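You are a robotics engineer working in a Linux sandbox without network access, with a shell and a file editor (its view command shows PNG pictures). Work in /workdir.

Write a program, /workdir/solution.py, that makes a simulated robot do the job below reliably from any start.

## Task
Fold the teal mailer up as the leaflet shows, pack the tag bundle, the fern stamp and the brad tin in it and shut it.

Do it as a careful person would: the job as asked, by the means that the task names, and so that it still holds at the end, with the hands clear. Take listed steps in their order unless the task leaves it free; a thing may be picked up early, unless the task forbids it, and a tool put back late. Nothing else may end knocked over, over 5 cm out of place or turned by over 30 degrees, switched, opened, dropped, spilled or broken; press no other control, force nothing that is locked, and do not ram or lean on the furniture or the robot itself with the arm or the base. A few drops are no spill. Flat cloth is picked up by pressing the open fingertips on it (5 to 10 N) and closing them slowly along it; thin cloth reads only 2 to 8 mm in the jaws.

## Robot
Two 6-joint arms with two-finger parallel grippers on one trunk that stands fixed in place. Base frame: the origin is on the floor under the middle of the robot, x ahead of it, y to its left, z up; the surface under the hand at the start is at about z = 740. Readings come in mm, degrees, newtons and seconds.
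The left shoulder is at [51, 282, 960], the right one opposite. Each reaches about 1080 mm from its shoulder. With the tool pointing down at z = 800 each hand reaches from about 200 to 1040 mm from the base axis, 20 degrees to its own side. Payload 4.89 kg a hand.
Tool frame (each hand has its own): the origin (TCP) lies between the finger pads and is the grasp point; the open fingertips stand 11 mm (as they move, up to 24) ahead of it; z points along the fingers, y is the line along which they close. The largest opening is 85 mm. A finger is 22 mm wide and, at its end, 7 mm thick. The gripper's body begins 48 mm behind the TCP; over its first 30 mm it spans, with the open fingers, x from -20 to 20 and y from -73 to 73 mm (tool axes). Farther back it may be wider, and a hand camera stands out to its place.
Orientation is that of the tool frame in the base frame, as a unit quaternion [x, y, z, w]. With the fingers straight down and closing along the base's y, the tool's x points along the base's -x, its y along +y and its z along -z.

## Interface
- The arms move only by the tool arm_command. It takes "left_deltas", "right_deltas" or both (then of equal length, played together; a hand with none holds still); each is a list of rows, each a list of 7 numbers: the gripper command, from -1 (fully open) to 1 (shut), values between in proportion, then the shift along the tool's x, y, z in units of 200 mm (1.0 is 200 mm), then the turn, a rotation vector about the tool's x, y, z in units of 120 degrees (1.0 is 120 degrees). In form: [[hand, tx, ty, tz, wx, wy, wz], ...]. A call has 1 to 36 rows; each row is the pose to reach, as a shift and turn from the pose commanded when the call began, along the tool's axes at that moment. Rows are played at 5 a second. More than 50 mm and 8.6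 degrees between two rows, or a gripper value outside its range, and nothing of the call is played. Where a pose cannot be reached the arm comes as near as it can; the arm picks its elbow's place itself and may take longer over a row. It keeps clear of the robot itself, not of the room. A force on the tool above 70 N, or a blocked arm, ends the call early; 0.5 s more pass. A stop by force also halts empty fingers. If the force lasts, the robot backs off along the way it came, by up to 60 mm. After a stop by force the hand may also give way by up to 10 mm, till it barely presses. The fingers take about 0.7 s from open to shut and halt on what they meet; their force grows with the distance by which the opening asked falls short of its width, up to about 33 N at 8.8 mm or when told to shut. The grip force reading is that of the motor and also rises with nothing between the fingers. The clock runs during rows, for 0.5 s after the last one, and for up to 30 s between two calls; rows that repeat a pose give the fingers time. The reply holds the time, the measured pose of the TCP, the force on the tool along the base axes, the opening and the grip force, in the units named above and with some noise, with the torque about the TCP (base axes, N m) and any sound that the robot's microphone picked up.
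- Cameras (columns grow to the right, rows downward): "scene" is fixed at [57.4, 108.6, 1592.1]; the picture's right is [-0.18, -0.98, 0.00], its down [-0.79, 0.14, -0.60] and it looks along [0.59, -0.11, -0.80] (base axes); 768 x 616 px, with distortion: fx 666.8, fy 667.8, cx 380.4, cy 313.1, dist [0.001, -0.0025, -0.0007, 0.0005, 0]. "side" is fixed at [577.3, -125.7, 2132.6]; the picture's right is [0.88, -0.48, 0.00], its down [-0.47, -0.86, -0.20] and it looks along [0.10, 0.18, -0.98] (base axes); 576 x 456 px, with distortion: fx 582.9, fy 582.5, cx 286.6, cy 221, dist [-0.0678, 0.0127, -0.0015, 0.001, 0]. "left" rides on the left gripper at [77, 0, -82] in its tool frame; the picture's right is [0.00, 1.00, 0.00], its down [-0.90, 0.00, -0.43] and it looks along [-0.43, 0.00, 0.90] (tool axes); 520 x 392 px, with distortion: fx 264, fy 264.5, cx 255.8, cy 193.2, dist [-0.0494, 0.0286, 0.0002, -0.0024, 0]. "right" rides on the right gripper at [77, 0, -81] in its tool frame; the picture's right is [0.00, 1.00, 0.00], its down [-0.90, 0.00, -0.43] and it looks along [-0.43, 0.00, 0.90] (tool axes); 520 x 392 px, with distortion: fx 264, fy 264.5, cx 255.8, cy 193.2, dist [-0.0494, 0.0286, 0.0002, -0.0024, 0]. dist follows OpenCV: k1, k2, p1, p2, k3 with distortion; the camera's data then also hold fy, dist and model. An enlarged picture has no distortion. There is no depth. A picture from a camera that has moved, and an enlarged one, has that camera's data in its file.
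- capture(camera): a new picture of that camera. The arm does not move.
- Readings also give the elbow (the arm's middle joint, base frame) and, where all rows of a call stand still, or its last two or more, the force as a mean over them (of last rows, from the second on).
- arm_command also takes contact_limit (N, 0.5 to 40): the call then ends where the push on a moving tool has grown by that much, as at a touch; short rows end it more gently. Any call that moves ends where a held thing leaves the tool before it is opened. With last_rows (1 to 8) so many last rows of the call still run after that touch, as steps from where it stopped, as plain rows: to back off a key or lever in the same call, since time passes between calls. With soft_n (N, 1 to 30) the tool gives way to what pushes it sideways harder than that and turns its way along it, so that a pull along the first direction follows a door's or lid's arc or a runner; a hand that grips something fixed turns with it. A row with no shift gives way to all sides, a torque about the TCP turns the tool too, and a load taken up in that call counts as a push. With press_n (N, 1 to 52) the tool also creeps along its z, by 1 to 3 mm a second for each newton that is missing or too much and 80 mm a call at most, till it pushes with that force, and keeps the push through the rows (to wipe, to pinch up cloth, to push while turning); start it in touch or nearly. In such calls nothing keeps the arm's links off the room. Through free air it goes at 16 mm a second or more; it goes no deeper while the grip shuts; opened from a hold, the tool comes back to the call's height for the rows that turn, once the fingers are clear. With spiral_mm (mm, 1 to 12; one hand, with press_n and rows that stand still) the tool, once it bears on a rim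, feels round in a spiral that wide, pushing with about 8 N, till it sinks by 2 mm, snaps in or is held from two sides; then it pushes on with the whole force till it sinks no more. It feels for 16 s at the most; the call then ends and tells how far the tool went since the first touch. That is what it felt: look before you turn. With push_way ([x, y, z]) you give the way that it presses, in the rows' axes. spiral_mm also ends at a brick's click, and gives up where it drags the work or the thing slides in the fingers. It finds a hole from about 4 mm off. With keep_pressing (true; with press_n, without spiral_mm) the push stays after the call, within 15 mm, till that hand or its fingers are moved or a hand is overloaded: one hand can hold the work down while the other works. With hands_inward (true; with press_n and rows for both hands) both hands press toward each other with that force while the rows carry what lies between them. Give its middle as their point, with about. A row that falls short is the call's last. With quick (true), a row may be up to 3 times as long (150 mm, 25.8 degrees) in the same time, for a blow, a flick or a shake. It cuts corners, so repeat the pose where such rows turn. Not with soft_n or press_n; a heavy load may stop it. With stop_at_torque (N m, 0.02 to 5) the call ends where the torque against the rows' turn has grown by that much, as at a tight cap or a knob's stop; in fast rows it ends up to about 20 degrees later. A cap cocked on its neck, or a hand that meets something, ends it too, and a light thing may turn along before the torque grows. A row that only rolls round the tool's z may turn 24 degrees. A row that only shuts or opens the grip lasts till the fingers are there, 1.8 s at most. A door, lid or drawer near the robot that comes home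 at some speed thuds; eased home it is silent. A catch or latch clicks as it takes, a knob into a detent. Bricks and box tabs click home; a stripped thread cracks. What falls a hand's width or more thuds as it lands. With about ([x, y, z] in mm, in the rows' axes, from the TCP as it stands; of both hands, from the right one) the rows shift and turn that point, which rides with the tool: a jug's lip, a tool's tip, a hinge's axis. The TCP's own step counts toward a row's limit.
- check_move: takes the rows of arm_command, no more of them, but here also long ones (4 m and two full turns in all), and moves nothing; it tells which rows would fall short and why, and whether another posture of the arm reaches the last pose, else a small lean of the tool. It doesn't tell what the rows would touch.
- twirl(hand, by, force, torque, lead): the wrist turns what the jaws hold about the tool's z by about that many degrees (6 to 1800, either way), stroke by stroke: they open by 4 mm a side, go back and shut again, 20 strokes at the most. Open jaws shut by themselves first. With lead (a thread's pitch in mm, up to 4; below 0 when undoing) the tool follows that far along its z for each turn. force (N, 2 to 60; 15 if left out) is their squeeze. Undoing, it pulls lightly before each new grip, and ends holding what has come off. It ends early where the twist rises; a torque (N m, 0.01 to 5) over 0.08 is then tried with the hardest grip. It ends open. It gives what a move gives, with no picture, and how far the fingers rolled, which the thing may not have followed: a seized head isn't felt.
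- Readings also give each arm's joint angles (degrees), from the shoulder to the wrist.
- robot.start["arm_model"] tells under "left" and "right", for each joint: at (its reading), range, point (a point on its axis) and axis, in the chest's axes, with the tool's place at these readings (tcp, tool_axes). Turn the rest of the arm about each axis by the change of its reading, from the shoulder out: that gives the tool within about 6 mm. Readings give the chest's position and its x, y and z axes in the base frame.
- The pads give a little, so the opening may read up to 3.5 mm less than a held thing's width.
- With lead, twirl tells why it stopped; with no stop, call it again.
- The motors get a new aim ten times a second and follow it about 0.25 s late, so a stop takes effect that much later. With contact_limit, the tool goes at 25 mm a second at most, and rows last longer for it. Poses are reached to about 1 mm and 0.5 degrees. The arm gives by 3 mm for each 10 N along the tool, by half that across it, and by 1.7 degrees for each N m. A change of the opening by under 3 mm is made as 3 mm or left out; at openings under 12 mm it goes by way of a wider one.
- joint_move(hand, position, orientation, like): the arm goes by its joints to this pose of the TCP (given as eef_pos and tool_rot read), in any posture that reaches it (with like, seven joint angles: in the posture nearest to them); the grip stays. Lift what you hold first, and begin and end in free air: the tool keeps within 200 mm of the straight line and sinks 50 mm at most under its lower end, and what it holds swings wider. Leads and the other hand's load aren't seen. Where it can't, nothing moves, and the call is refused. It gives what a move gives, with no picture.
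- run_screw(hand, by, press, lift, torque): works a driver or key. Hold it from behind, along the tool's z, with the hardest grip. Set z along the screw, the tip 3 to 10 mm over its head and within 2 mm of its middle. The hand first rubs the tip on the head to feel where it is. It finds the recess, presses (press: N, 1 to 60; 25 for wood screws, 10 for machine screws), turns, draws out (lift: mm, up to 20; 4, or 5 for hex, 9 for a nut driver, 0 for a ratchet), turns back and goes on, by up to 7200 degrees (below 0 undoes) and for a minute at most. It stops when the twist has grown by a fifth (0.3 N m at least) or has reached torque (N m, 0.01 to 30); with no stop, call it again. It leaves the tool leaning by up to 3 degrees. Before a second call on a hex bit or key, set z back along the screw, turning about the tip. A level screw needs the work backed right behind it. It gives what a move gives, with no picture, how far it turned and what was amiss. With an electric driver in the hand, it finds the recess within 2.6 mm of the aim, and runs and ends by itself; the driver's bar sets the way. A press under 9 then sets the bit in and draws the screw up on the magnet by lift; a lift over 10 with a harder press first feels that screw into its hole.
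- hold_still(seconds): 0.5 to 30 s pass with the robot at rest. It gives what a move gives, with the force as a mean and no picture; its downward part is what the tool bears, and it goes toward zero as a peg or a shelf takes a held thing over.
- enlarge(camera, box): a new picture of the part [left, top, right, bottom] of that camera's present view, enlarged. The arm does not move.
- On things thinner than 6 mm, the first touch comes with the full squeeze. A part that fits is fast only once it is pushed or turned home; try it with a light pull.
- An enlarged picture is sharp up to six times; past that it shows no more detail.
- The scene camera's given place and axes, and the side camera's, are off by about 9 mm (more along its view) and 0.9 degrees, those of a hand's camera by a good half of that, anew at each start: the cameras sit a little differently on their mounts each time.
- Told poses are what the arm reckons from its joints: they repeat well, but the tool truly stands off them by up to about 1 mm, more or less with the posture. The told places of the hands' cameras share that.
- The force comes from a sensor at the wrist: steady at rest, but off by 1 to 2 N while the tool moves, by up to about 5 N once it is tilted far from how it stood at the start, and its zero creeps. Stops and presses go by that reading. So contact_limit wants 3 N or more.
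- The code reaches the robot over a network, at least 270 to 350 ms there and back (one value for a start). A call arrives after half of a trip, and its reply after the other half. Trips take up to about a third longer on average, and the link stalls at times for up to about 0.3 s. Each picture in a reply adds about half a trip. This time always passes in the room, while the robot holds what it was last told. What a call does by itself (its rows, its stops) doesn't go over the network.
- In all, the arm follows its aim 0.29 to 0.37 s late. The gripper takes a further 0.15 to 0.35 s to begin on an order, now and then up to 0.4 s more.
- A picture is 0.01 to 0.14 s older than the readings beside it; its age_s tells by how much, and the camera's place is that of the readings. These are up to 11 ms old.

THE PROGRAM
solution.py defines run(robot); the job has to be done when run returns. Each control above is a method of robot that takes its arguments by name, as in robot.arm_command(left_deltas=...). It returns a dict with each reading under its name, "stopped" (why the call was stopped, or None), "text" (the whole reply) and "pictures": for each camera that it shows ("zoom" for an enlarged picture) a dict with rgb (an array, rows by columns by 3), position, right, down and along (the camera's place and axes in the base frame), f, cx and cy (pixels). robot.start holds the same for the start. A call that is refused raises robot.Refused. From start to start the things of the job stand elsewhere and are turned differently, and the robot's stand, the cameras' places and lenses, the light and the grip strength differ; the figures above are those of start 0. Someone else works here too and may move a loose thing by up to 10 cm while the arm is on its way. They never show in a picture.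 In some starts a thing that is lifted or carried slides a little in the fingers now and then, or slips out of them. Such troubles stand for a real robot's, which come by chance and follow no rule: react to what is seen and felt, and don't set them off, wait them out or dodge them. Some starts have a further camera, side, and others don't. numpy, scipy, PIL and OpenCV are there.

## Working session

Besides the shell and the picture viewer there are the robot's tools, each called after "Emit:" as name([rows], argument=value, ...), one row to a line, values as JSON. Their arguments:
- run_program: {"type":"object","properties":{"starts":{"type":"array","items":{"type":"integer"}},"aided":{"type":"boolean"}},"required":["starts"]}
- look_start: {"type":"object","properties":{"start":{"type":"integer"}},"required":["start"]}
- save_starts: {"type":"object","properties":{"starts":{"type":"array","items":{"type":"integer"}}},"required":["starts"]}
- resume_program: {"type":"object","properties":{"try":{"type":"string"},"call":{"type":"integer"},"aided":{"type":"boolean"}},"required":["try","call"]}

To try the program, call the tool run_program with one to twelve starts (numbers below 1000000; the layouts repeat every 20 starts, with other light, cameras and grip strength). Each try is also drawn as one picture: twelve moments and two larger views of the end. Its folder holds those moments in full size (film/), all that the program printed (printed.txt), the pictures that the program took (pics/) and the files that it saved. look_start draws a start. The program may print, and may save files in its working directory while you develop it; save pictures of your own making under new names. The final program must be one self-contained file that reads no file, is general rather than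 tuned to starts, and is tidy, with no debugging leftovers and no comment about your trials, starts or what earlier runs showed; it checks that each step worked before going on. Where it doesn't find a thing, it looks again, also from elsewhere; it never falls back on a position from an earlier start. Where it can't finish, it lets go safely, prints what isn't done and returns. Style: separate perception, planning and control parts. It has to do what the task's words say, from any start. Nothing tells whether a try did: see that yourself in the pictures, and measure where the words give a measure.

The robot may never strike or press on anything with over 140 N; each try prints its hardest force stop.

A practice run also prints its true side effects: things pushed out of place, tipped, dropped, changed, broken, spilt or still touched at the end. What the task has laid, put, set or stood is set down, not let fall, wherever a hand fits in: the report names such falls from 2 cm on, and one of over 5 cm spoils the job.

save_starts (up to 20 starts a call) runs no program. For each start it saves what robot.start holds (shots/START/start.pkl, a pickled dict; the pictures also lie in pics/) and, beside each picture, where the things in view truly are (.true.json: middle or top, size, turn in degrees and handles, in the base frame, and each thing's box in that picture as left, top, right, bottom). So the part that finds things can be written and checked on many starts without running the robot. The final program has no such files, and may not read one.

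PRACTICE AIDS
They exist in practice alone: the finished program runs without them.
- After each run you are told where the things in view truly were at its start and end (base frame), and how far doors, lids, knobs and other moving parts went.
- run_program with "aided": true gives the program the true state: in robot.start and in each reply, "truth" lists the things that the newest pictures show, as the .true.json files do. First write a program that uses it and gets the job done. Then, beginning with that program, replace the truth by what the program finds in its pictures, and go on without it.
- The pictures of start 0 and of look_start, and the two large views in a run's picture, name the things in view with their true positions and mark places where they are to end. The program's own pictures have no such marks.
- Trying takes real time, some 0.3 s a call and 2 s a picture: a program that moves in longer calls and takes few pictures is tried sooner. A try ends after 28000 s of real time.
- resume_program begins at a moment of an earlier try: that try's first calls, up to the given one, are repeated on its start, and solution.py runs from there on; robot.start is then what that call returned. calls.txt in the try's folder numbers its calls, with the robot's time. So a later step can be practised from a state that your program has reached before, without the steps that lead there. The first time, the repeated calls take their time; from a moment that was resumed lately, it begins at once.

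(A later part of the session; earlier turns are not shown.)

Emit:
run_program(starts=[31414,27195,58236,90417,66378,12859,73120,45681,88224,19347,50563,37906])

```text
start 31414: the program ran to its end; ended at 1744 s after 681 calls; force stops 0; side effects: none; picture: runs/100_start31414/film.png
truly, at the start (base frame, mm): teal mailer middle [449.0, 206.0, 741.0], turned -28.0 degrees; tag bundle middle [728.0, -51.0, 748.0], turned -159.0 degrees; teal mailer inside top [451.0, 209.0, 743.0], turned -28.0 degrees; fern stamp middle [758.0, -180.0, 748.0], turned -131.0 degrees; brad tin middle [633.0, -158.0, 748.0], turned -60.0 degrees; teal mailer right lid wing middle [619.0, 305.0, 741.0], turned to 0.0 degrees (shut 90.0, open 0.0); teal mailer tuck flap middle [568.0, 424.0, 741.0], turned to -0.0 degrees (shut 90.0, open 0.0); teal mailer lid middle [530.0, 354.0, 741.0], turned to -0.0 degrees (shut 90.0, open 0.0); teal mailer right back ear middle [584.0, 228.0, 741.0], turned to 0.0 degrees (shut 90.0, open 0.0); teal mailer back wall middle [490.0, 281.0, 741.0], turned to -0.0 degrees (shut 90.0, open 0.0); teal mailer left lid wing middle [440.0, 402.0, 741.0], turned to 0.0 degrees (shut 90.0, open 0.0); teal mailer right front ear middle [504.0, 81.0, 741.0], turned to -0.0 degrees (shut 90.0, open 0.0); teal mailer right outer wall middle [557.0, 148.0, 741.0], turned to -0.0 degrees (shut 90.0, open 0.0); teal mailer right wall top middle [589.0, 130.0, 741.0], turned to -0.0 degrees (shut 90.0, open 0.0); teal mailer right inner wall middle [621.0, 113.0, 741.0], turned to -0.0 degrees (shut 90.0, open 0.0); teal mailer left back ear middle [395.0, 331.0, 741.0], turned to 0.0 degrees (shut 90.0, open 0.0)
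truly, at the end (base frame, mm): teal mailer left wall top middle [456.0, 300.0, 809.0], turned to 88.2 degrees (shut 90.0, open 0.0); teal mailer right wall top middle [464.0, 130.0, 809.0], turned to 88.7 degrees (shut 90.0, open 0.0); teal mailer left lid wing middle [458.0, 292.0, 782.0], turned to 90.4 degrees (shut 90.0, open 0.0); teal mailer right lid wing middle [465.0, 139.0, 782.0], turned to 93.1 degrees (shut 90.0, open 0.0); teal mailer lid middle [460.0, 215.0, 806.0], turned to 91.5 degrees (shut 90.0, open 0.0); teal mailer left outer wall middle [456.0, 303.0, 775.0], turned to 89.6 degrees (shut 90.0, open 0.0); teal mailer left inner wall middle [456.0, 296.0, 776.0], turned to 91.2 degrees (shut 90.0, open 0.0); teal mailer right outer wall middle [464.0, 126.0, 775.0], turned to 89.6 degrees (shut 90.0, open 0.0); teal mailer right inner wall middle [464.0, 133.0, 776.0], turned to 90.7 degrees (shut 90.0, open 0.0); teal mailer front wall middle [408.0, 212.0, 775.0], turned to 89.3 degrees (shut 90.0, open 0.0); teal mailer back wall middle [511.0, 217.0, 775.0], turned to 91.1 degrees (shut 90.0, open 0.0); door lever middle [467.0, 766.0, 1021.0], turned to -0.0 degrees (shut 0.0, open 40.0)
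truly, parts that move: teal mailer right lid wing turns from 90 (shut) to 0 (open) degrees: 0 at the start, -0.5 to 161.5 on the way, 93.1 at the end; teal mailer tuck flap turns from 90 (shut) to 0 (open) degrees: -0 at the start, -1.4 to 111.2 on the way, 88.1 at the end; teal mailer lid turns from 90 (shut) to 0 (open) degrees: -0 at the start, -1.3 to 91.5 on the way, 91.5 at the end; teal mailer right back ear turns from 90 (shut) to 0 (open) degrees: 0 at the start, 0 to 170.4 on the way, 89.4 at the end; teal mailer back wall turns from 90 (shut) to 0 (open) degrees: -0 at the start, -0 to 91.1 on the way, 91.1 at the end; teal mailer left lid wing turns from 90 (shut) to 0 (open) degrees: 0 at the start, 0 to 159.3 on the way, 90.4 at the end; teal mailer right front ear turns from 90 (shut) to 0 (open) degrees: -0 at the start, -39.5 to 146.1 on the way, 89.4 at the end; teal mailer right outer wall turns from 90 (shut) to 0 (open) degrees: -0 at the start, -0.2 to 90.4 on the way, 89.6 at the end
The mailer is folded, packed and shut.

start 27195: the program ran to its end; ended at 1694 s after 662 calls; force stops 0; side effects: none; picture: runs/100_start27195/film.png
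truly, at the start (base frame, mm): teal mailer middle [658.0, 119.0, 741.0], turned 46.0 degrees; tag bundle middle [898.0, -41.0, 748.0], turned 138.0 degrees; teal mailer inside top [655.0, 122.0, 743.0], turned 46.0 degrees; fern stamp middle [911.0, -165.0, 748.0], turned -111.0 degrees; brad tin middle [833.0, -213.0, 748.0], turned -80.0 degrees; teal mailer right lid wing middle [609.0, 309.0, 741.0], turned to 0.0 degrees (shut 90.0, open 0.0); teal mailer right back ear middle [674.0, 254.0, 741.0], turned to 0.0 degrees (shut 90.0, open 0.0); teal mailer lid middle [538.0, 237.0, 741.0], turned to -0.0 degrees (shut 90.0, open 0.0); teal mailer back wall middle [597.0, 179.0, 741.0], turned to -0.0 degrees (shut 90.0, open 0.0); teal mailer tuck flap middle [481.0, 293.0, 741.0], turned to -0.0 degrees (shut 90.0, open 0.0); teal mailer right outer wall middle [744.0, 206.0, 741.0], turned to -0.0 degrees (shut 90.0, open 0.0); teal mailer right wall top middle [769.0, 232.0, 741.0], turned to -0.0 degrees (shut 90.0, open 0.0); teal mailer right inner wall middle [795.0, 258.0, 741.0], turned to -0.0 degrees (shut 90.0, open 0.0); teal mailer left lid wing middle [467.0, 164.0, 741.0], turned to 0.0 degrees (shut 90.0, open 0.0); teal mailer left back ear middle [523.0, 101.0, 741.0], turned to 0.0 degrees (shut 90.0, open 0.0); teal mailer left inner wall middle [522.0, -20.0, 741.0], turned to -0.0 degrees (shut 90.0, open 0.0)
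truly, at the end (base frame, mm): teal mailer right wall top middle [599.0, 82.0, 809.0], turned to 87.1 degrees (shut 90.0, open 0.0); teal mailer left wall top middle [565.0, 249.0, 808.0], turned to 90.5 degrees (shut 90.0, open 0.0); teal mailer right lid wing middle [599.0, 91.0, 782.0], turned to 90.6 degrees (shut 90.0, open 0.0); teal mailer lid middle [582.0, 165.0, 806.0], turned to 91.5 degrees (shut 90.0, open 0.0); teal mailer left lid wing middle [569.0, 240.0, 782.0], turned to 92.7 degrees (shut 90.0, open 0.0); teal mailer right outer wall middle [599.0, 79.0, 775.0], turned to 89.6 degrees (shut 90.0, open 0.0); teal mailer right inner wall middle [598.0, 86.0, 776.0], turned to 92.3 degrees (shut 90.0, open 0.0); teal mailer left outer wall middle [564.0, 252.0, 775.0], turned to 89.6 degrees (shut 90.0, open 0.0); teal mailer left inner wall middle [566.0, 245.0, 776.0], turned to 88.8 degrees (shut 90.0, open 0.0); teal mailer front wall middle [531.0, 155.0, 775.0], turned to 89.3 degrees (shut 90.0, open 0.0); teal mailer tuck flap middle [534.0, 156.0, 774.0], turned to 88.1 degrees (shut 90.0, open 0.0); teal mailer back wall middle [632.0, 175.0, 775.0], turned to 91.1 degrees (shut 90.0, open 0.0); door lever middle [573.0, 731.0, 1021.0], turned to -0.0 degrees (shut 0.0, open 40.0)
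truly, parts that move: teal mailer right lid wing turns from 90 (shut) to 0 (open) degrees: 0 at the start, -1.5 to 159.4 on the way, 90.6 at the end; teal mailer right back ear turns from 90 (shut) to 0 (open) degrees: 0 at the start, 0 to 170.1 on the way, 89.4 at the end; teal mailer lid turns from 90 (shut) to 0 (open) degrees: -0 at the start, -1.7 to 91.5 on the way, 91.5 at the end; teal mailer back wall turns from 90 (shut) to 0 (open) degrees: -0 at the start, -0 to 91.1 on the way, 91.1 at the end; teal mailer tuck flap turns from 90 (shut) to 0 (open) degrees: -0 at the start, -1.5 to 110.9 on the way, 88.1 at the end; teal mailer right outer wall turns from 90 (shut) to 0 (open) degrees: -0 at the start, -0.1 to 90.4 on the way, 89.6 at the end; teal mailer right wall top turns from 90 (shut) to 0 (open) degrees: -0 at the start, -0 to 99.3 on the way, 87.1 at the end; teal mailer right inner wall turns from 90 (shut) to 0 (open) degrees: -0 at the start, -0 to 109.6 on the way, 92.3 at the end
The mailer is folded, packed and shut.

start 58236: the program ran to its end; ended at 1617 s after 657 calls; force stops 0; side effects: none; picture: runs/100_start58236/film.png
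truly, at the start (base frame, mm): teal mailer middle [587.0, 16.0, 741.0], turned -42.0 degrees; tag bundle middle [813.0, -40.0, 748.0], turned -119.0 degrees; teal mailer inside top [589.0, 19.0, 743.0], turned -42.0 degrees; fern stamp middle [889.0, -111.0, 748.0], turned -36.0 degrees; brad tin middle [840.0, -223.0, 748.0], turned -110.0 degrees; teal mailer left lid wing middle [623.0, 209.0, 741.0], turned to 0.0 degrees (shut 90.0, open 0.0); teal mailer lid middle [699.0, 141.0, 741.0], turned to -0.0 degrees (shut 90.0, open 0.0); teal mailer tuck flap middle [753.0, 200.0, 741.0], turned to -0.0 degrees (shut 90.0, open 0.0); teal mailer left back ear middle [562.0, 150.0, 741.0], turned to 0.0 degrees (shut 90.0, open 0.0); teal mailer back wall middle [644.0, 79.0, 741.0], turned to -0.0 degrees (shut 90.0, open 0.0); teal mailer right lid wing middle [774.0, 73.0, 741.0], turned to 0.0 degrees (shut 90.0, open 0.0); teal mailer left outer wall middle [496.0, 98.0, 741.0], turned to -0.0 degrees (shut 90.0, open 0.0); teal mailer left wall top middle [469.0, 122.0, 741.0], turned to -0.0 degrees (shut 90.0, open 0.0); teal mailer left inner wall middle [442.0, 146.0, 741.0], turned to -0.0 degrees (shut 90.0, open 0.0); teal mailer right back ear middle [722.0, 6.0, 741.0], turned to 0.0 degrees (shut 90.0, open 0.0); teal mailer right front ear middle [611.0, -118.0, 741.0], turned to -0.0 degrees (shut 90.0, open 0.0)
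truly, at the end (base frame, mm): teal mailer left wall top middle [555.0, 170.0, 809.0], turned to 89.8 degrees (shut 90.0, open 0.0); teal mailer right wall top middle [570.0, 0.0, 809.0], turned to 86.5 degrees (shut 90.0, open 0.0); teal mailer left lid wing middle [558.0, 161.0, 782.0], turned to 90.8 degrees (shut 90.0, open 0.0); teal mailer lid middle [563.0, 85.0, 806.0], turned to 91.5 degrees (shut 90.0, open 0.0); teal mailer right lid wing middle [571.0, 9.0, 782.0], turned to 91.1 degrees (shut 90.0, open 0.0); teal mailer left outer wall middle [555.0, 173.0, 775.0], turned to 89.6 degrees (shut 90.0, open 0.0); teal mailer left inner wall middle [556.0, 166.0, 776.0], turned to 89.6 degrees (shut 90.0, open 0.0); teal mailer right outer wall middle [570.0, -4.0, 775.0], turned to 89.6 degrees (shut 90.0, open 0.0); teal mailer right inner wall middle [570.0, 4.0, 776.0], turned to 92.9 degrees (shut 90.0, open 0.0); teal mailer front wall middle [511.0, 80.0, 775.0], turned to 89.3 degrees (shut 90.0, open 0.0); teal mailer tuck flap middle [514.0, 80.0, 774.0], turned to 88.1 degrees (shut 90.0, open 0.0); teal mailer back wall middle [613.0, 89.0, 775.0], turned to 91.1 degrees (shut 90.0, open 0.0); door lever middle [573.0, 660.0, 1021.0], turned to -0.0 degrees (shut 0.0, open 40.0)
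truly, parts that move: teal mailer left lid wing turns from 90 (shut) to 0 (open) degrees: 0 at the start, 0 to 159.6 on the way, 90.8 at the end; teal mailer lid turns from 90 (shut) to 0 (open) degrees: -0 at the start, -2.5 to 91.5 on the way, 91.5 at the end; teal mailer tuck flap turns from 90 (shut) to 0 (open) degrees: -0 at the start, -1.1 to 115.1 on the way, 88.1 at the end; teal mailer left back ear turns from 90 (shut) to 0 (open) degrees: 0 at the start, 0 to 170.1 on the way, 89.5 at the end; teal mailer back wall turns from 90 (shut) to 0 (open) degrees: -0 at the start, -0.1 to 91.1 on the way, 91.1 at the end; teal mailer right lid wing turns from 90 (shut) to 0 (open) degrees: 0 at the start, 0 to 159.9 on the way, 91.1 at the end; teal mailer left outer wall turns from 90 (shut) to 0 (open) degrees: -0 at the start, -0.2 to 90.4 on the way, 89.6 at the end; teal mailer left wall top turns from 90 (shut) to 0 (open) degrees: -0 at the start, -0.1 to 99.5 on the way, 89.8 at the end
The mailer is folded, packed and shut.

start 90417: the program ran to its end; ended at 1854 s after 683 calls; force stops 0; side effects: none; picture: runs/100_start90417/film.png
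truly, at the start (base frame, mm): teal mailer middle [719.0, 170.0, 741.0], turned -99.0 degrees; tag bundle middle [731.0, -199.0, 748.0], turned 58.0 degrees; teal mailer inside top [723.0, 170.0, 743.0], turned -99.0 degrees; fern stamp middle [786.0, -31.0, 748.0], turned -88.0 degrees; brad tin middle [585.0, -98.0, 748.0], turned 134.0 degrees; teal mailer left front ear middle [653.0, 289.0, 741.0], turned to -0.0 degrees (shut 90.0, open 0.0); teal mailer left outer wall middle [737.0, 291.0, 741.0], turned to -0.0 degrees (shut 90.0, open 0.0); teal mailer front wall middle [635.0, 183.0, 741.0], turned to 0.0 degrees (shut 90.0, open 0.0); teal mailer left wall top middle [743.0, 327.0, 741.0], turned to -0.0 degrees (shut 90.0, open 0.0); teal mailer left inner wall middle [748.0, 363.0, 741.0], turned to -0.0 degrees (shut 90.0, open 0.0); teal mailer left back ear middle [818.0, 264.0, 741.0], turned to 0.0 degrees (shut 90.0, open 0.0); teal mailer back wall middle [803.0, 157.0, 741.0], turned to -0.0 degrees (shut 90.0, open 0.0); teal mailer right front ear middle [620.0, 76.0, 741.0], turned to -0.0 degrees (shut 90.0, open 0.0); teal mailer right inner wall middle [689.0, -22.0, 741.0], turned to -0.0 degrees (shut 90.0, open 0.0); teal mailer right outer wall middle [700.0, 50.0, 741.0], turned to -0.0 degrees (shut 90.0, open 0.0); teal mailer left lid wing middle [900.0, 245.0, 741.0], turned to 0.0 degrees (shut 90.0, open 0.0)
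truly, at the end (base frame, mm): teal mailer middle [629.0, 127.0, 741.0], turned -109.0 degrees; teal mailer left wall top middle [656.0, 207.0, 809.0], turned to 86.8 degrees (shut 90.0, open 0.0); teal mailer right wall top middle [601.0, 46.0, 809.0], turned to 87.4 degrees (shut 90.0, open 0.0); teal mailer left lid wing middle [655.0, 198.0, 782.0], turned to 92.3 degrees (shut 90.0, open 0.0); teal mailer right lid wing middle [606.0, 54.0, 782.0], turned to 92.5 degrees (shut 90.0, open 0.0); teal mailer lid middle [629.0, 127.0, 806.0], turned to 91.5 degrees (shut 90.0, open 0.0); teal mailer left outer wall middle [657.0, 210.0, 775.0], turned to 89.6 degrees (shut 90.0, open 0.0); teal mailer left inner wall middle [655.0, 204.0, 776.0], turned to 92.6 degrees (shut 90.0, open 0.0); teal mailer right outer wall middle [600.0, 43.0, 775.0], turned to 89.6 degrees (shut 90.0, open 0.0); teal mailer right inner wall middle [602.0, 50.0, 776.0], turned to 91.9 degrees (shut 90.0, open 0.0); teal mailer left front ear middle [629.0, 217.0, 774.0], turned to 89.4 degrees (shut 90.0, open 0.0); teal mailer front wall middle [579.0, 144.0, 775.0], turned to 89.3 degrees (shut 90.0, open 0.0); teal mailer tuck flap middle [582.0, 143.0, 774.0], turned to 88.1 degrees (shut 90.0, open 0.0); teal mailer back wall middle [677.0, 110.0, 775.0], turned to 91.0 degrees (shut 90.0, open 0.0)
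truly, parts that move: teal mailer left front ear turns from 90 (shut) to 0 (open) degrees: -0 at the start, -30 to 146.1 on the way, 89.4 at the end; teal mailer left outer wall turns from 90 (shut) to 0 (open) degrees: -0 at the start, -0 to 90.4 on the way, 89.6 at the end; teal mailer front wall turns from 90 (shut) to 0 (open) degrees: 0 at the start, 0 to 147.6 on the way, 89.3 at the end; teal mailer left wall top turns from 90 (shut) to 0 (open) degrees: -0 at the start, -0.1 to 99.6 on the way, 86.8 at the end; teal mailer left inner wall turns from 90 (shut) to 0 (open) degrees: -0 at the start, -0.1 to 109.2 on the way, 92.6 at the end; teal mailer left back ear turns from 90 (shut) to 0 (open) degrees: 0 at the start, 0 to 170.2 on the way, 89.5 at the end; teal mailer back wall turns from 90 (shut) to 0 (open) degrees: -0 at the start, -0 to 91.1 on the way, 91 at the end; teal mailer right front ear turns from 90 (shut) to 0 (open) degrees: -0 at the start, -30 to 146.4 on the way, 89.4 at the end
The mailer is folded, packed and shut.

start 66378: the program ran to its end; ended at 1614 s after 652 calls; force stops 0; side effects: none; picture: runs/100_start66378/film.png
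truly, at the start (base frame, mm): teal mailer middle [414.0, 156.0, 741.0], turned -40.0 degrees; tag bundle middle [813.0, -110.0, 748.0], turned -41.0 degrees; teal mailer inside top [416.0, 159.0, 743.0], turned -40.0 degrees; fern stamp middle [630.0, -90.0, 748.0], turned 35.0 degrees; brad tin middle [676.0, -146.0, 748.0], turned -135.0 degrees; teal mailer tuck flap middle [574.0, 345.0, 741.0], turned to -0.0 degrees (shut 90.0, open 0.0); notched top rail middle [930.0, -442.0, 752.0], turned 45.0 degrees; teal mailer lid middle [523.0, 285.0, 741.0], turned to -0.0 degrees (shut 90.0, open 0.0); teal mailer right lid wing middle [600.0, 219.0, 741.0], turned to 0.0 degrees (shut 90.0, open 0.0); notched top rail middle [969.0, -403.0, 752.0], turned 45.0 degrees; yellow fence card middle [1020.0, -352.0, 803.0], turned -45.0 degrees; teal mailer left lid wing middle [445.0, 350.0, 741.0], turned to 0.0 degrees (shut 90.0, open 0.0); blue sky card middle [1045.0, -326.0, 803.0], turned -45.0 degrees; teal mailer back wall middle [469.0, 221.0, 741.0], turned to -0.0 degrees (shut 90.0, open 0.0); teal mailer right back ear middle [550.0, 150.0, 741.0], turned to 0.0 degrees (shut 90.0, open 0.0); cream arch card middle [1071.0, -301.0, 803.0], turned -45.0 degrees
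truly, at the end (base frame, mm): teal mailer middle [464.0, 141.0, 741.0], turned -82.0 degrees; teal mailer right wall top middle [475.0, 57.0, 809.0], turned to 87.0 degrees (shut 90.0, open 0.0); teal mailer left wall top middle [453.0, 226.0, 809.0], turned to 89.3 degrees (shut 90.0, open 0.0); teal mailer left lid wing middle [456.0, 217.0, 782.0], turned to 92.0 degrees (shut 90.0, open 0.0); teal mailer right lid wing middle [476.0, 66.0, 782.0], turned to 92.4 degrees (shut 90.0, open 0.0); teal mailer lid middle [465.0, 142.0, 806.0], turned to 91.5 degrees (shut 90.0, open 0.0); teal mailer left outer wall middle [453.0, 229.0, 775.0], turned to 89.6 degrees (shut 90.0, open 0.0); teal mailer right outer wall middle [476.0, 54.0, 775.0], turned to 89.6 degrees (shut 90.0, open 0.0); teal mailer right inner wall middle [475.0, 61.0, 776.0], turned to 92.4 degrees (shut 90.0, open 0.0); teal mailer left inner wall middle [454.0, 222.0, 776.0], turned to 90.0 degrees (shut 90.0, open 0.0); teal mailer front wall middle [413.0, 135.0, 775.0], turned to 89.3 degrees (shut 90.0, open 0.0); teal mailer tuck flap middle [416.0, 135.0, 774.0], turned to 88.1 degrees (shut 90.0, open 0.0); teal mailer back wall middle [515.0, 148.0, 775.0], turned to 91.1 degrees (shut 90.0, open 0.0)
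truly, parts that move: teal mailer tuck flap turns from 90 (shut) to 0 (open) degrees: -0 at the start, -1.3 to 114.1 on the way, 88.1 at the end; teal mailer lid turns from 90 (shut) to 0 (open) degrees: -0 at the start, -1.3 to 91.5 on the way, 91.5 at the end; teal mailer right lid wing turns from 90 (shut) to 0 (open) degrees: 0 at the start, 0 to 162.9 on the way, 92.4 at the end; teal mailer left lid wing turns from 90 (shut) to 0 (open) degrees: 0 at the start, 0 to 162.6 on the way, 92 at the end; teal mailer back wall turns from 90 (shut) to 0 (open) degrees: -0 at the start, -0 to 91.1 on the way, 91.1 at the end; teal mailer right back ear turns from 90 (shut) to 0 (open) degrees: 0 at the start, 0 to 168.1 on the way, 89.4 at the end; teal mailer left back ear turns from 90 (shut) to 0 (open) degrees: 0 at the start, 0 to 165.8 on the way, 89.4 at the end; teal mailer left wall top turns from 90 (shut) to 0 (open) degrees: -0 at the start, -0 to 99.3 on the way, 89.3 at the end
The mailer is folded, packed and shut.

start 12859: the program ran to its end; ended at 1824 s after 699 calls; force stops 0; side effects: none; picture: runs/100_start12859/film.png
truly, at the start (base frame, mm): teal mailer middle [579.0, 223.0, 741.0], turned -44.0 degrees; tag bundle middle [842.0, -183.0, 748.0], turned 98.0 degrees; teal mailer inside top [581.0, 226.0, 743.0], turned -44.0 degrees; fern stamp middle [836.0, 56.0, 748.0], turned 41.0 degrees; brad tin middle [737.0, -157.0, 748.0], turned -60.0 degrees; teal mailer left lid wing middle [621.0, 415.0, 741.0], turned to 0.0 degrees (shut 90.0, open 0.0); teal mailer lid middle [695.0, 345.0, 741.0], turned to -0.0 degrees (shut 90.0, open 0.0); teal mailer tuck flap middle [750.0, 403.0, 741.0], turned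 to -0.0 degrees (shut 90.0, open 0.0); teal mailer left back ear middle [558.0, 358.0, 741.0], turned to 0.0 degrees (shut 90.0, open 0.0); teal mailer back wall middle [637.0, 285.0, 741.0], turned to -0.0 degrees (shut 90.0, open 0.0); teal mailer right lid wing middle [768.0, 275.0, 741.0], turned to 0.0 degrees (shut 90.0, open 0.0); teal mailer left outer wall middle [490.0, 307.0, 741.0], turned to -0.0 degrees (shut 90.0, open 0.0); teal mailer left wall top middle [464.0, 333.0, 741.0], turned to -0.0 degrees (shut 90.0, open 0.0); teal mailer right back ear middle [714.0, 210.0, 741.0], turned to 0.0 degrees (shut 90.0, open 0.0); teal mailer left inner wall middle [438.0, 358.0, 741.0], turned to -0.0 degrees (shut 90.0, open 0.0); teal mailer left front ear middle [443.0, 237.0, 741.0], turned to -0.0 degrees (shut 90.0, open 0.0)
truly, at the end (base frame, mm): teal mailer left wall top middle [611.0, 290.0, 809.0], turned to 88.1 degrees (shut 90.0, open 0.0); teal mailer right wall top middle [674.0, 132.0, 809.0], turned to 86.4 degrees (shut 90.0, open 0.0); teal mailer left lid wing middle [615.0, 283.0, 782.0], turned to 89.8 degrees (shut 90.0, open 0.0); teal mailer lid middle [643.0, 211.0, 806.0], turned to 91.3 degrees (shut 90.0, open 0.0); teal mailer right lid wing middle [672.0, 141.0, 782.0], turned to 92.0 degrees (shut 90.0, open 0.0); teal mailer left outer wall middle [609.0, 293.0, 775.0], turned to 89.6 degrees (shut 90.0, open 0.0); teal mailer left inner wall middle [612.0, 287.0, 776.0], turned to 91.3 degrees (shut 90.0, open 0.0); teal mailer right outer wall middle [675.0, 129.0, 775.0], turned to 89.6 degrees (shut 90.0, open 0.0); teal mailer right inner wall middle [673.0, 136.0, 776.0], turned to 93.0 degrees (shut 90.0, open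 0.0); teal mailer left front ear middle [584.0, 279.0, 774.0], turned to 89.4 degrees (shut 90.0, open 0.0); teal mailer front wall middle [594.0, 192.0, 775.0], turned to 89.3 degrees (shut 90.0, open 0.0); teal mailer tuck flap middle [597.0, 193.0, 774.0], turned to 88.3 degrees (shut 90.0, open 0.0); teal mailer back wall middle [690.0, 230.0, 775.0], turned to 91.1 degrees (shut 90.0, open 0.0); mailer leaflet middle [1001.0, 99.0, 873.0], turned -44.0 degrees
truly, parts that move: teal mailer left lid wing turns from 90 (shut) to 0 (open) degrees: 0 at the start, -1.3 to 158.4 on the way, 89.8 at the end; teal mailer lid turns from 90 (shut) to 0 (open) degrees: -0 at the start, -3.2 to 91.3 on the way, 91.3 at the end; teal mailer tuck flap turns from 90 (shut) to 0 (open) degrees: -0 at the start, -1.5 to 111.2 on the way, 88.3 at the end; teal mailer left back ear turns from 90 (shut) to 0 (open) degrees: 0 at the start, 0 to 171.2 on the way, 89.4 at the end; teal mailer back wall turns from 90 (shut) to 0 (open) degrees: -0 at the start, -0 to 91.1 on the way, 91.1 at the end; teal mailer right lid wing turns from 90 (shut) to 0 (open) degrees: 0 at the start, -2.5 to 162.4 on the way, 92 at the end; teal mailer left outer wall turns from 90 (shut) to 0 (open) degrees: -0 at the start, -0 to 90.4 on the way, 89.6 at the end; teal mailer left wall top turns from 90 (shut) to 0 (open) degrees: -0 at the start, -0.1 to 98.9 on the way, 88.1 at the end
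trouble with 'pack the fern stamp': stopped in row 5 (right hand): the held thing left the tool; the commanded pose is now the measured one
The mailer is folded, packed and shut.

start 73120: the program ran to its end; ended at 1748 s after 669 calls; force stops 0; side effects: none; picture: runs/100_start73120/film.png
truly, at the start (base frame, mm): teal mailer middle [528.0, 232.0, 741.0], turned -49.0 degrees; tag bundle middle [777.0, -167.0, 748.0], turned -110.0 degrees; teal mailer inside top [531.0, 234.0, 743.0], turned -49.0 degrees; fern stamp middle [681.0, -19.0, 748.0], turned -99.0 degrees; brad tin middle [754.0, -53.0, 748.0], turned -142.0 degrees; teal mailer back wall middle [592.0, 287.0, 741.0], turned to -0.0 degrees (shut 90.0, open 0.0); teal mailer left back ear middle [521.0, 368.0, 741.0], turned to 0.0 degrees (shut 90.0, open 0.0); teal mailer left outer wall middle [448.0, 324.0, 741.0], turned to -0.0 degrees (shut 90.0, open 0.0); teal mailer lid middle [656.0, 342.0, 741.0], turned to -0.0 degrees (shut 90.0, open 0.0); teal mailer left lid wing middle [589.0, 418.0, 741.0], turned to 0.0 degrees (shut 90.0, open 0.0); teal mailer left wall top middle [424.0, 352.0, 741.0], turned to -0.0 degrees (shut 90.0, open 0.0); teal mailer front wall middle [464.0, 177.0, 741.0], turned to 0.0 degrees (shut 90.0, open 0.0); teal mailer right back ear middle [661.0, 205.0, 741.0], turned to 0.0 degrees (shut 90.0, open 0.0); teal mailer left front ear middle [394.0, 259.0, 741.0], turned to -0.0 degrees (shut 90.0, open 0.0); teal mailer left inner wall middle [401.0, 380.0, 741.0], turned to -0.0 degrees (shut 90.0, open 0.0); teal mailer right outer wall middle [607.0, 139.0, 741.0], turned to -0.0 degrees (shut 90.0, open 0.0)
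truly, at the end (base frame, mm): teal mailer middle [496.0, 178.0, 741.0], turned -85.0 degrees; teal mailer right wall top middle [504.0, 93.0, 809.0], turned to 89.2 degrees (shut 90.0, open 0.0); teal mailer left wall top middle [489.0, 263.0, 809.0], turned to 89.5 degrees (shut 90.0, open 0.0); teal mailer right lid wing middle [505.0, 103.0, 782.0], turned to 92.6 degrees (shut 90.0, open 0.0); teal mailer left lid wing middle [492.0, 254.0, 782.0], turned to 93.5 degrees (shut 90.0, open 0.0); teal mailer lid middle [497.0, 178.0, 806.0], turned to 91.5 degrees (shut 90.0, open 0.0); teal mailer right outer wall middle [504.0, 90.0, 775.0], turned to 89.6 degrees (shut 90.0, open 0.0); teal mailer right inner wall middle [503.0, 97.0, 776.0], turned to 90.2 degrees (shut 90.0, open 0.0); teal mailer left outer wall middle [489.0, 266.0, 775.0], turned to 89.6 degrees (shut 90.0, open 0.0); teal mailer left inner wall middle [490.0, 259.0, 776.0], turned to 89.9 degrees (shut 90.0, open 0.0); teal mailer front wall middle [445.0, 174.0, 775.0], turned to 89.3 degrees (shut 90.0, open 0.0); teal mailer tuck flap middle [448.0, 174.0, 774.0], turned to 88.2 degrees (shut 90.0, open 0.0); teal mailer back wall middle [547.0, 182.0, 775.0], turned to 91.1 degrees (shut 90.0, open 0.0)
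truly, parts that move: teal mailer back wall turns from 90 (shut) to 0 (open) degrees: -0 at the start, -0.1 to 91.1 on the way, 91.1 at the end; teal mailer left back ear turns from 90 (shut) to 0 (open) degrees: 0 at the start, 0 to 170.5 on the way, 89.5 at the end; teal mailer left outer wall turns from 90 (shut) to 0 (open) degrees: -0 at the start, -0 to 90.4 on the way, 89.6 at the end; teal mailer lid turns from 90 (shut) to 0 (open) degrees: -0 at the start, -2.5 to 91.5 on the way, 91.5 at the end; teal mailer left lid wing turns from 90 (shut) to 0 (open) degrees: 0 at the start, 0 to 162 on the way, 93.5 at the end; teal mailer left wall top turns from 90 (shut) to 0 (open) degrees: -0 at the start, -0.1 to 99.4 on the way, 89.5 at the end; teal mailer front wall turns from 90 (shut) to 0 (open) degrees: 0 at the start, 0 to 149.3 on the way, 89.3 at the end; teal mailer right back ear turns from 90 (shut) to 0 (open) degrees: 0 at the start, 0 to 167.8 on the way, 89.4 at the end
The mailer is folded, packed and shut.

start 45681: the program ran to its end; ended at 1622 s after 665 calls; force stops 0; side effects: none; picture: runs/100_start45681/film.png
truly, at the start (base frame, mm): teal mailer middle [518.0, 246.0, 741.0], turned -53.0 degrees; tag bundle middle [817.0, -96.0, 748.0], turned -90.0 degrees; teal mailer inside top [521.0, 249.0, 743.0], turned -53.0 degrees; fern stamp middle [571.0, -18.0, 748.0], turned -60.0 degrees; brad tin middle [664.0, -149.0, 748.0], turned -26.0 degrees; teal mailer lid middle [651.0, 349.0, 741.0], turned to -0.0 degrees (shut 90.0, open 0.0); teal mailer left lid wing middle [589.0, 429.0, 741.0], turned to 0.0 degrees (shut 90.0, open 0.0); teal mailer back wall middle [585.0, 298.0, 741.0], turned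 to -0.0 degrees (shut 90.0, open 0.0); teal mailer left back ear middle [518.0, 382.0, 741.0], turned to 0.0 degrees (shut 90.0, open 0.0); teal mailer tuck flap middle [714.0, 397.0, 741.0], turned to -0.0 degrees (shut 90.0, open 0.0); teal mailer right lid wing middle [713.0, 268.0, 741.0], turned to 0.0 degrees (shut 90.0, open 0.0); teal mailer right back ear middle [649.0, 212.0, 741.0], turned to 0.0 degrees (shut 90.0, open 0.0); teal mailer left outer wall middle [443.0, 343.0, 741.0], turned to -0.0 degrees (shut 90.0, open 0.0); teal mailer left wall top middle [421.0, 372.0, 741.0], turned to -0.0 degrees (shut 90.0, open 0.0); teal mailer left inner wall middle [399.0, 401.0, 741.0], turned to -0.0 degrees (shut 90.0, open 0.0); teal mailer right outer wall middle [592.0, 149.0, 741.0], turned to -0.0 degrees (shut 90.0, open 0.0)
truly, at the end (base frame, mm): teal mailer middle [520.0, 196.0, 741.0], turned -77.0 degrees; teal mailer left wall top middle [501.0, 279.0, 808.0], turned to 92.2 degrees (shut 90.0, open 0.0); teal mailer right wall top middle [539.0, 113.0, 809.0], turned to 88.3 degrees (shut 90.0, open 0.0); teal mailer left lid wing middle [505.0, 270.0, 782.0], turned to 91.6 degrees (shut 90.0, open 0.0); teal mailer right lid wing middle [539.0, 122.0, 782.0], turned to 92.4 degrees (shut 90.0, open 0.0); teal mailer lid middle [520.0, 196.0, 806.0], turned to 91.3 degrees (shut 90.0, open 0.0); teal mailer left outer wall middle [500.0, 282.0, 775.0], turned to 89.6 degrees (shut 90.0, open 0.0); teal mailer right outer wall middle [540.0, 109.0, 775.0], turned to 89.6 degrees (shut 90.0, open 0.0); teal mailer left inner wall middle [502.0, 275.0, 776.0], turned to 87.2 degrees (shut 90.0, open 0.0); teal mailer right inner wall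 middle [538.0, 116.0, 776.0], turned to 91.0 degrees (shut 90.0, open 0.0); teal mailer tuck flap middle [472.0, 185.0, 774.0], turned to 88.3 degrees (shut 90.0, open 0.0); teal mailer front wall middle [469.0, 184.0, 775.0], turned to 89.3 degrees (shut 90.0, open 0.0); teal mailer back wall middle [569.0, 207.0, 775.0], turned to 91.0 degrees (shut 90.0, open 0.0); door lever middle [467.0, 766.0, 1021.0], turned to -0.0 degrees (shut 0.0, open 40.0)
truly, parts that move: teal mailer lid turns from 90 (shut) to 0 (open) degrees: -0 at the start, -3 to 91.3 on the way, 91.3 at the end; teal mailer left lid wing turns from 90 (shut) to 0 (open) degrees: 0 at the start, -0.9 to 160 on the way, 91.6 at the end; teal mailer back wall turns from 90 (shut) to 0 (open) degrees: -0 at the start, -0 to 91.1 on the way, 91 at the end; teal mailer left back ear turns from 90 (shut) to 0 (open) degrees: 0 at the start, 0 to 169.7 on the way, 89.4 at the end; teal mailer tuck flap turns from 90 (shut) to 0 (open) degrees: -0 at the start, -0 to 113.5 on the way, 88.3 at the end; teal mailer right lid wing turns from 90 (shut) to 0 (open) degrees: 0 at the start, -1.5 to 160.8 on the way, 92.4 at the end; teal mailer right back ear turns from 90 (shut) to 0 (open) degrees: 0 at the start, 0 to 166.8 on the way, 89.4 at the end; teal mailer left outer wall turns from 90 (shut) to 0 (open) degrees: -0 at the start, -0.1 to 90.4 on the way, 89.6 at the end
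The mailer is folded, packed and shut.

start 88224: the program ran to its end; ended at 1918 s after 717 calls; force stops 0; side effects: none; picture: runs/100_start88224/film.png
truly, at the start (base frame, mm): teal mailer middle [337.0, -217.0, 741.0], turned -63.0 degrees; tag bundle middle [404.0, -516.0, 748.0], turned -95.0 degrees; teal mailer inside top [340.0, -215.0, 743.0], turned -63.0 degrees; fern stamp middle [359.0, -612.0, 748.0], turned -32.0 degrees; brad tin middle [308.0, -544.0, 748.0], turned -75.0 degrees; notched top rail middle [245.0, -970.0, 752.0], turned 0.0 degrees; yellow fence card middle [372.0, -970.0, 803.0], turned -90.0 degrees; notched top rail middle [300.0, -970.0, 752.0], turned 0.0 degrees; blue sky card middle [408.0, -970.0, 803.0], turned -90.0 degrees; teal mailer tuck flap middle [558.0, -106.0, 741.0], turned to -0.0 degrees (shut 90.0, open 0.0); cream arch card middle [444.0, -970.0, 803.0], turned -90.0 degrees; teal mailer left lid wing middle [441.0, -51.0, 741.0], turned to 0.0 degrees (shut 90.0, open 0.0); card rack middle [410.0, -970.0, 749.0], turned -90.0 degrees; teal mailer lid middle [487.0, -141.0, 741.0], turned to -0.0 degrees (shut 90.0, open 0.0); teal mailer left back ear middle [363.0, -83.0, 741.0], turned to 0.0 degrees (shut 90.0, open 0.0); teal mailer right lid wing middle [532.0, -232.0, 741.0], turned to 0.0 degrees (shut 90.0, open 0.0)
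truly, at the end (base frame, mm): teal mailer left wall top middle [433.0, -190.0, 809.0], turned to 87.1 degrees (shut 90.0, open 0.0); teal mailer right wall top middle [454.0, -359.0, 809.0], turned to 90.4 degrees (shut 90.0, open 0.0); teal mailer left lid wing middle [436.0, -198.0, 782.0], turned to 90.7 degrees (shut 90.0, open 0.0); teal mailer right lid wing middle [455.0, -350.0, 782.0], turned to 91.7 degrees (shut 90.0, open 0.0); teal mailer lid middle [444.0, -275.0, 806.0], turned to 91.5 degrees (shut 90.0, open 0.0); teal mailer left outer wall middle [433.0, -187.0, 775.0], turned to 89.6 degrees (shut 90.0, open 0.0); teal mailer right outer wall middle [454.0, -363.0, 775.0], turned to 89.6 degrees (shut 90.0, open 0.0); teal mailer left inner wall middle [433.0, -194.0, 776.0], turned to 92.3 degrees (shut 90.0, open 0.0); teal mailer right inner wall middle [454.0, -356.0, 776.0], turned to 89.0 degrees (shut 90.0, open 0.0); teal mailer front wall middle [392.0, -281.0, 775.0], turned to 89.3 degrees (shut 90.0, open 0.0); teal mailer tuck flap middle [395.0, -281.0, 774.0], turned to 88.1 degrees (shut 90.0, open 0.0); teal mailer back wall middle [494.0, -269.0, 775.0], turned to 91.1 degrees (shut 90.0, open 0.0); mailer leaflet middle [628.0, -609.0, 873.0], turned -88.0 degrees
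truly, parts that move: teal mailer tuck flap turns from 90 (shut) to 0 (open) degrees: -0 at the start, -1.5 to 115.5 on the way, 88.1 at the end; teal mailer left lid wing turns from 90 (shut) to 0 (open) degrees: 0 at the start, -2.6 to 159.1 on the way, 90.7 at the end; teal mailer lid turns from 90 (shut) to 0 (open) degrees: -0 at the start, -5 to 91.5 on the way, 91.5 at the end; teal mailer left back ear turns from 90 (shut) to 0 (open) degrees: 0 at the start, 0 to 170.1 on the way, 89.4 at the end; teal mailer right lid wing turns from 90 (shut) to 0 (open) degrees: 0 at the start, -3.5 to 163.6 on the way, 91.7 at the end; door turns from 0 (shut) to 100 (open) degrees: 0 at the start, 0 to 0 on the way, 0 at the end; teal mailer right wall top turns from 90 (shut) to 0 (open) degrees: -0 at the start, -0 to 99.5 on the way, 90.4 at the end; teal mailer right inner wall turns from 90 (shut) to 0 (open) degrees: -0 at the start, -0 to 110.4 on the way, 89 at the end
The mailer is folded, packed and shut.

start 19347: the program ran to its end; ended at 1881 s after 700 calls; force stops 0; side effects: none; picture: runs/100_start19347/film.png
truly, at the start (base frame, mm): teal mailer middle [448.0, -138.0, 741.0], turned -54.0 degrees; tag bundle middle [515.0, -580.0, 748.0], turned -130.0 degrees; teal mailer inside top [451.0, -136.0, 743.0], turned -54.0 degrees; fern stamp middle [361.0, -415.0, 748.0], turned -1.0 degrees; brad tin middle [489.0, -411.0, 748.0], turned -78.0 degrees; teal mailer lid middle [584.0, -40.0, 741.0], turned to -0.0 degrees (shut 90.0, open 0.0); mailer leaflet middle [728.0, -554.0, 873.0], turned -93.0 degrees; teal mailer left lid wing middle [524.0, 43.0, 741.0], turned to 0.0 degrees (shut 90.0, open 0.0); teal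 mailer back wall middle [517.0, -88.0, 741.0], turned to -0.0 degrees (shut 90.0, open 0.0); teal mailer tuck flap middle [649.0, 7.0, 741.0], turned to -0.0 degrees (shut 90.0, open 0.0); teal mailer left back ear middle [452.0, -2.0, 741.0], turned to 0.0 degrees (shut 90.0, open 0.0); teal mailer right lid wing middle [643.0, -122.0, 741.0], turned to 0.0 degrees (shut 90.0, open 0.0); teal mailer right back ear middle [578.0, -177.0, 741.0], turned to 0.0 degrees (shut 90.0, open 0.0); teal mailer left outer wall middle [376.0, -39.0, 741.0], turned to -0.0 degrees (shut 90.0, open 0.0); teal mailer left wall top middle [355.0, -9.0, 741.0], turned to -0.0 degrees (shut 90.0, open 0.0); teal mailer right outer wall middle [519.0, -237.0, 741.0], turned to -0.0 degrees (shut 90.0, open 0.0)
truly, at the end (base frame, mm): teal mailer right wall top middle [523.0, -209.0, 809.0], turned to 88.8 degrees (shut 90.0, open 0.0); teal mailer left wall top middle [365.0, -145.0, 809.0], turned to 88.3 degrees (shut 90.0, open 0.0); teal mailer right lid wing middle [515.0, -204.0, 782.0], turned to 91.3 degrees (shut 90.0, open 0.0); teal mailer lid middle [444.0, -176.0, 806.0], turned to 91.5 degrees (shut 90.0, open 0.0); teal mailer left lid wing middle [373.0, -146.0, 782.0], turned to 90.1 degrees (shut 90.0, open 0.0); teal mailer right outer wall middle [526.0, -210.0, 775.0], turned to 89.6 degrees (shut 90.0, open 0.0); teal mailer right inner wall middle [519.0, -207.0, 776.0], turned to 90.6 degrees (shut 90.0, open 0.0); teal mailer left outer wall middle [362.0, -143.0, 775.0], turned to 89.6 degrees (shut 90.0, open 0.0); teal mailer left inner wall middle [368.0, -146.0, 776.0], turned to 91.0 degrees (shut 90.0, open 0.0); teal mailer back wall middle [463.0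, -129.0, 775.0], turned to 91.1 degrees (shut 90.0, open 0.0); teal mailer front wall middle [424.0, -225.0, 775.0], turned to 89.3 degrees (shut 90.0, open 0.0); mailer leaflet middle [728.0, -554.0, 873.0], turned -93.0 degrees
truly, parts that move: teal mailer lid turns from 90 (shut) to 0 (open) degrees: -0 at the start, -2.7 to 91.5 on the way, 91.5 at the end; teal mailer left lid wing turns from 90 (shut) to 0 (open) degrees: 0 at the start, -0.2 to 157.6 on the way, 90.1 at the end; teal mailer back wall turns from 90 (shut) to 0 (open) degrees: -0 at the start, -0 to 91.1 on the way, 91.1 at the end; teal mailer tuck flap turns from 90 (shut) to 0 (open) degrees: -0 at the start, -1.5 to 115.3 on the way, 88.1 at the end; teal mailer left back ear turns from 90 (shut) to 0 (open) degrees: 0 at the start, 0 to 169.4 on the way, 89.5 at the end; teal mailer right lid wing turns from 90 (shut) to 0 (open) degrees: 0 at the start, -1.4 to 162.6 on the way, 91.3 at the end; teal mailer right back ear turns from 90 (shut) to 0 (open) degrees: 0 at the start, 0 to 170.7 on the way, 89.5 at the end; teal mailer left outer wall turns from 90 (shut) to 0 (open) degrees: -0 at the start, -0 to 90.4 on the way, 89.6 at the end
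The mailer is folded, packed and shut.

start 50563: the program ran to its end; ended at 1644 s after 644 calls; force stops 0; side effects: none; picture: runs/100_start50563/film.png
truly, at the start (base frame, mm): teal mailer middle [648.0, 160.0, 741.0], turned -68.0 degrees; tag bundle middle [610.0, -126.0, 748.0], turned -115.0 degrees; teal mailer inside top [651.0, 161.0, 743.0], turned -68.0 degrees; fern stamp middle [606.0, -30.0, 748.0], turned 63.0 degrees; brad tin middle [699.0, -194.0, 748.0], turned -16.0 degrees; mailer leaflet middle [882.0, -145.0, 873.0], turned -100.0 degrees; teal mailer right inner wall middle [720.0, -21.0, 741.0], turned to -0.0 degrees (shut 90.0, open 0.0); teal mailer left inner wall middle [575.0, 340.0, 741.0], turned to -0.0 degrees (shut 90.0, open 0.0); teal mailer right wall top middle [706.0, 12.0, 741.0], turned to -0.0 degrees (shut 90.0, open 0.0); teal mailer left wall top middle [589.0, 307.0, 741.0], turned to -0.0 degrees (shut 90.0, open 0.0); teal mailer left back ear middle [685.0, 290.0, 741.0], turned to 0.0 degrees (shut 90.0, open 0.0); teal mailer right front ear middle [610.0, 29.0, 741.0], turned to -0.0 degrees (shut 90.0, open 0.0); teal mailer left outer wall middle [602.0, 273.0, 741.0], turned to -0.0 degrees (shut 90.0, open 0.0); teal mailer left lid wing middle [766.0, 316.0, 741.0], turned to 0.0 degrees (shut 90.0, open 0.0); teal mailer right outer wall middle [693.0, 46.0, 741.0], turned to -0.0 degrees (shut 90.0, open 0.0); teal mailer left front ear middle [530.0, 228.0, 741.0], turned to -0.0 degrees (shut 90.0, open 0.0)
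truly, at the end (base frame, mm): teal mailer middle [666.0, 206.0, 741.0], turned -76.0 degrees; teal mailer right wall top middle [687.0, 124.0, 809.0], turned to 85.6 degrees (shut 90.0, open 0.0); teal mailer left wall top middle [645.0, 289.0, 809.0], turned to 86.8 degrees (shut 90.0, open 0.0); teal mailer right lid wing middle [687.0, 133.0, 782.0], turned to 91.8 degrees (shut 90.0, open 0.0); teal mailer left lid wing middle [649.0, 281.0, 782.0], turned to 91.0 degrees (shut 90.0, open 0.0); teal mailer lid middle [666.0, 206.0, 806.0], turned to 91.5 degrees (shut 90.0, open 0.0); teal mailer right outer wall middle [688.0, 120.0, 775.0], turned to 89.6 degrees (shut 90.0, open 0.0); teal mailer right inner wall middle [686.0, 127.0, 776.0], turned to 93.8 degrees (shut 90.0, open 0.0); teal mailer left outer wall middle [644.0, 292.0, 775.0], turned to 89.6 degrees (shut 90.0, open 0.0); teal mailer left inner wall middle [646.0, 285.0, 776.0], turned to 92.6 degrees (shut 90.0, open 0.0); teal mailer front wall middle [616.0, 193.0, 775.0], turned to 89.3 degrees (shut 90.0, open 0.0); teal mailer tuck flap middle [619.0, 194.0, 774.0], turned to 88.1 degrees (shut 90.0, open 0.0); teal mailer back wall middle [715.0, 219.0, 775.0], turned to 91.1 degrees (shut 90.0, open 0.0); mailer leaflet middle [882.0, -145.0, 873.0], turned -100.0 degrees
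truly, parts that move: teal mailer right inner wall turns from 90 (shut) to 0 (open) degrees: -0 at the start, -0 to 109.9 on the way, 93.8 at the end; teal mailer left inner wall turns from 90 (shut) to 0 (open) degrees: -0 at the start, -0 to 108.7 on the way, 92.6 at the end; teal mailer right wall top turns from 90 (shut) to 0 (open) degrees: -0 at the start, -0 to 99.4 on the way, 85.6 at the end; teal mailer left wall top turns from 90 (shut) to 0 (open) degrees: -0 at the start, -0.1 to 99.6 on the way, 86.8 at the end; teal mailer left back ear turns from 90 (shut) to 0 (open) degrees: 0 at the start, 0 to 167.3 on the way, 89.4 at the end; teal mailer right front ear turns from 90 (shut) to 0 (open) degrees: -0 at the start, -29.3 to 145.7 on the way, 89.4 at the end; teal mailer left outer wall turns from 90 (shut) to 0 (open) degrees: -0 at the start, -0.3 to 90.4 on the way, 89.6 at the end; teal mailer left lid wing turns from 90 (shut) to 0 (open) degrees: 0 at the start, 0 to 161.2 on the way, 91 at the end
The mailer is folded, packed and shut.

start 37906: the program ran to its end; ended at 1622 s after 651 calls; force stops 0; side effects: none; picture: runs/100_start37906/film.png
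truly, at the start (base frame, mm): teal mailer middle [490.0, 84.0, 741.0], turned -64.0 degrees; tag bundle middle [918.0, -214.0, 748.0], turned -37.0 degrees; teal mailer inside top [494.0, 85.0, 743.0], turned -64.0 degrees; fern stamp middle [774.0, -119.0, 748.0], turned -18.0 degrees; brad tin middle [704.0, -171.0, 748.0], turned -141.0 degrees; teal mailer back wall middle [567.0, 121.0, 741.0], turned to -0.0 degrees (shut 90.0, open 0.0); teal mailer lid middle [642.0, 157.0, 741.0], turned to -0.0 degrees (shut 90.0, open 0.0); teal mailer left back ear middle [519.0, 217.0, 741.0], turned to 0.0 degrees (shut 90.0, open 0.0); teal mailer left lid wing middle [597.0, 248.0, 741.0], turned to 0.0 degrees (shut 90.0, open 0.0); teal mailer right back ear middle [612.0, 23.0, 741.0], turned to 0.0 degrees (shut 90.0, open 0.0); teal mailer right lid wing middle [686.0, 65.0, 741.0], turned to 0.0 degrees (shut 90.0, open 0.0); teal mailer tuck flap middle [714.0, 191.0, 741.0], turned to -0.0 degrees (shut 90.0, open 0.0); teal mailer left outer wall middle [437.0, 193.0, 741.0], turned to -0.0 degrees (shut 90.0, open 0.0); teal mailer left wall top middle [421.0, 227.0, 741.0], turned to -0.0 degrees (shut 90.0, open 0.0); teal mailer right outer wall middle [543.0, -26.0, 741.0], turned to -0.0 degrees (shut 90.0, open 0.0); teal mailer front wall middle [414.0, 47.0, 741.0], turned to 0.0 degrees (shut 90.0, open 0.0)
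truly, at the end (base frame, mm): teal mailer right wall top middle [545.0, -27.0, 809.0], turned to 89.4 degrees (shut 90.0, open 0.0); teal mailer left wall top middle [529.0, 142.0, 809.0], turned to 89.2 degrees (shut 90.0, open 0.0); teal mailer right lid wing middle [546.0, -18.0, 782.0], turned to 92.7 degrees (shut 90.0, open 0.0); teal mailer left lid wing middle [531.0, 134.0, 782.0], turned to 91.3 degrees (shut 90.0, open 0.0); teal mailer lid middle [537.0, 57.0, 806.0], turned to 91.5 degrees (shut 90.0, open 0.0); teal mailer right outer wall middle [546.0, -31.0, 775.0], turned to 89.6 degrees (shut 90.0, open 0.0); teal mailer left outer wall middle [528.0, 145.0, 775.0], turned to 89.6 degrees (shut 90.0, open 0.0); teal mailer right inner wall middle [545.0, -24.0, 776.0], turned to 89.9 degrees (shut 90.0, open 0.0); teal mailer left inner wall middle [529.0, 138.0, 776.0], turned to 90.2 degrees (shut 90.0, open 0.0); teal mailer front wall middle [485.0, 52.0, 775.0], turned to 89.3 degrees (shut 90.0, open 0.0); teal mailer back wall middle [588.0, 62.0, 775.0], turned to 91.1 degrees (shut 90.0, open 0.0); door lever middle [538.0, 625.0, 1021.0], turned to -0.0 degrees (shut 0.0, open 40.0)
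truly, parts that move: teal mailer back wall turns from 90 (shut) to 0 (open) degrees: -0 at the start, -0 to 91.1 on the way, 91.1 at the end; teal mailer lid turns from 90 (shut) to 0 (open) degrees: -0 at the start, -2.1 to 91.5 on the way, 91.5 at the end; teal mailer left back ear turns from 90 (shut) to 0 (open) degrees: 0 at the start, 0 to 169.4 on the way, 89.5 at the end; teal mailer left lid wing turns from 90 (shut) to 0 (open) degrees: 0 at the start, 0 to 160.4 on the way, 91.3 at the end; teal mailer right back ear turns from 90 (shut) to 0 (open) degrees: 0 at the start, 0 to 169.1 on the way, 89.5 at the end; teal mailer right lid wing turns from 90 (shut) to 0 (open) degrees: 0 at the start, -1.3 to 163.7 on the way, 92.7 at the end; teal mailer tuck flap turns from 90 (shut) to 0 (open) degrees: -0 at the start, -1.2 to 116.7 on the way, 88.1 at the end; teal mailer left outer wall turns from 90 (shut) to 0 (open) degrees: -0 at the start, -0 to 90.4 on the way, 89.6 at the end
The mailer is folded, packed and shut.
```

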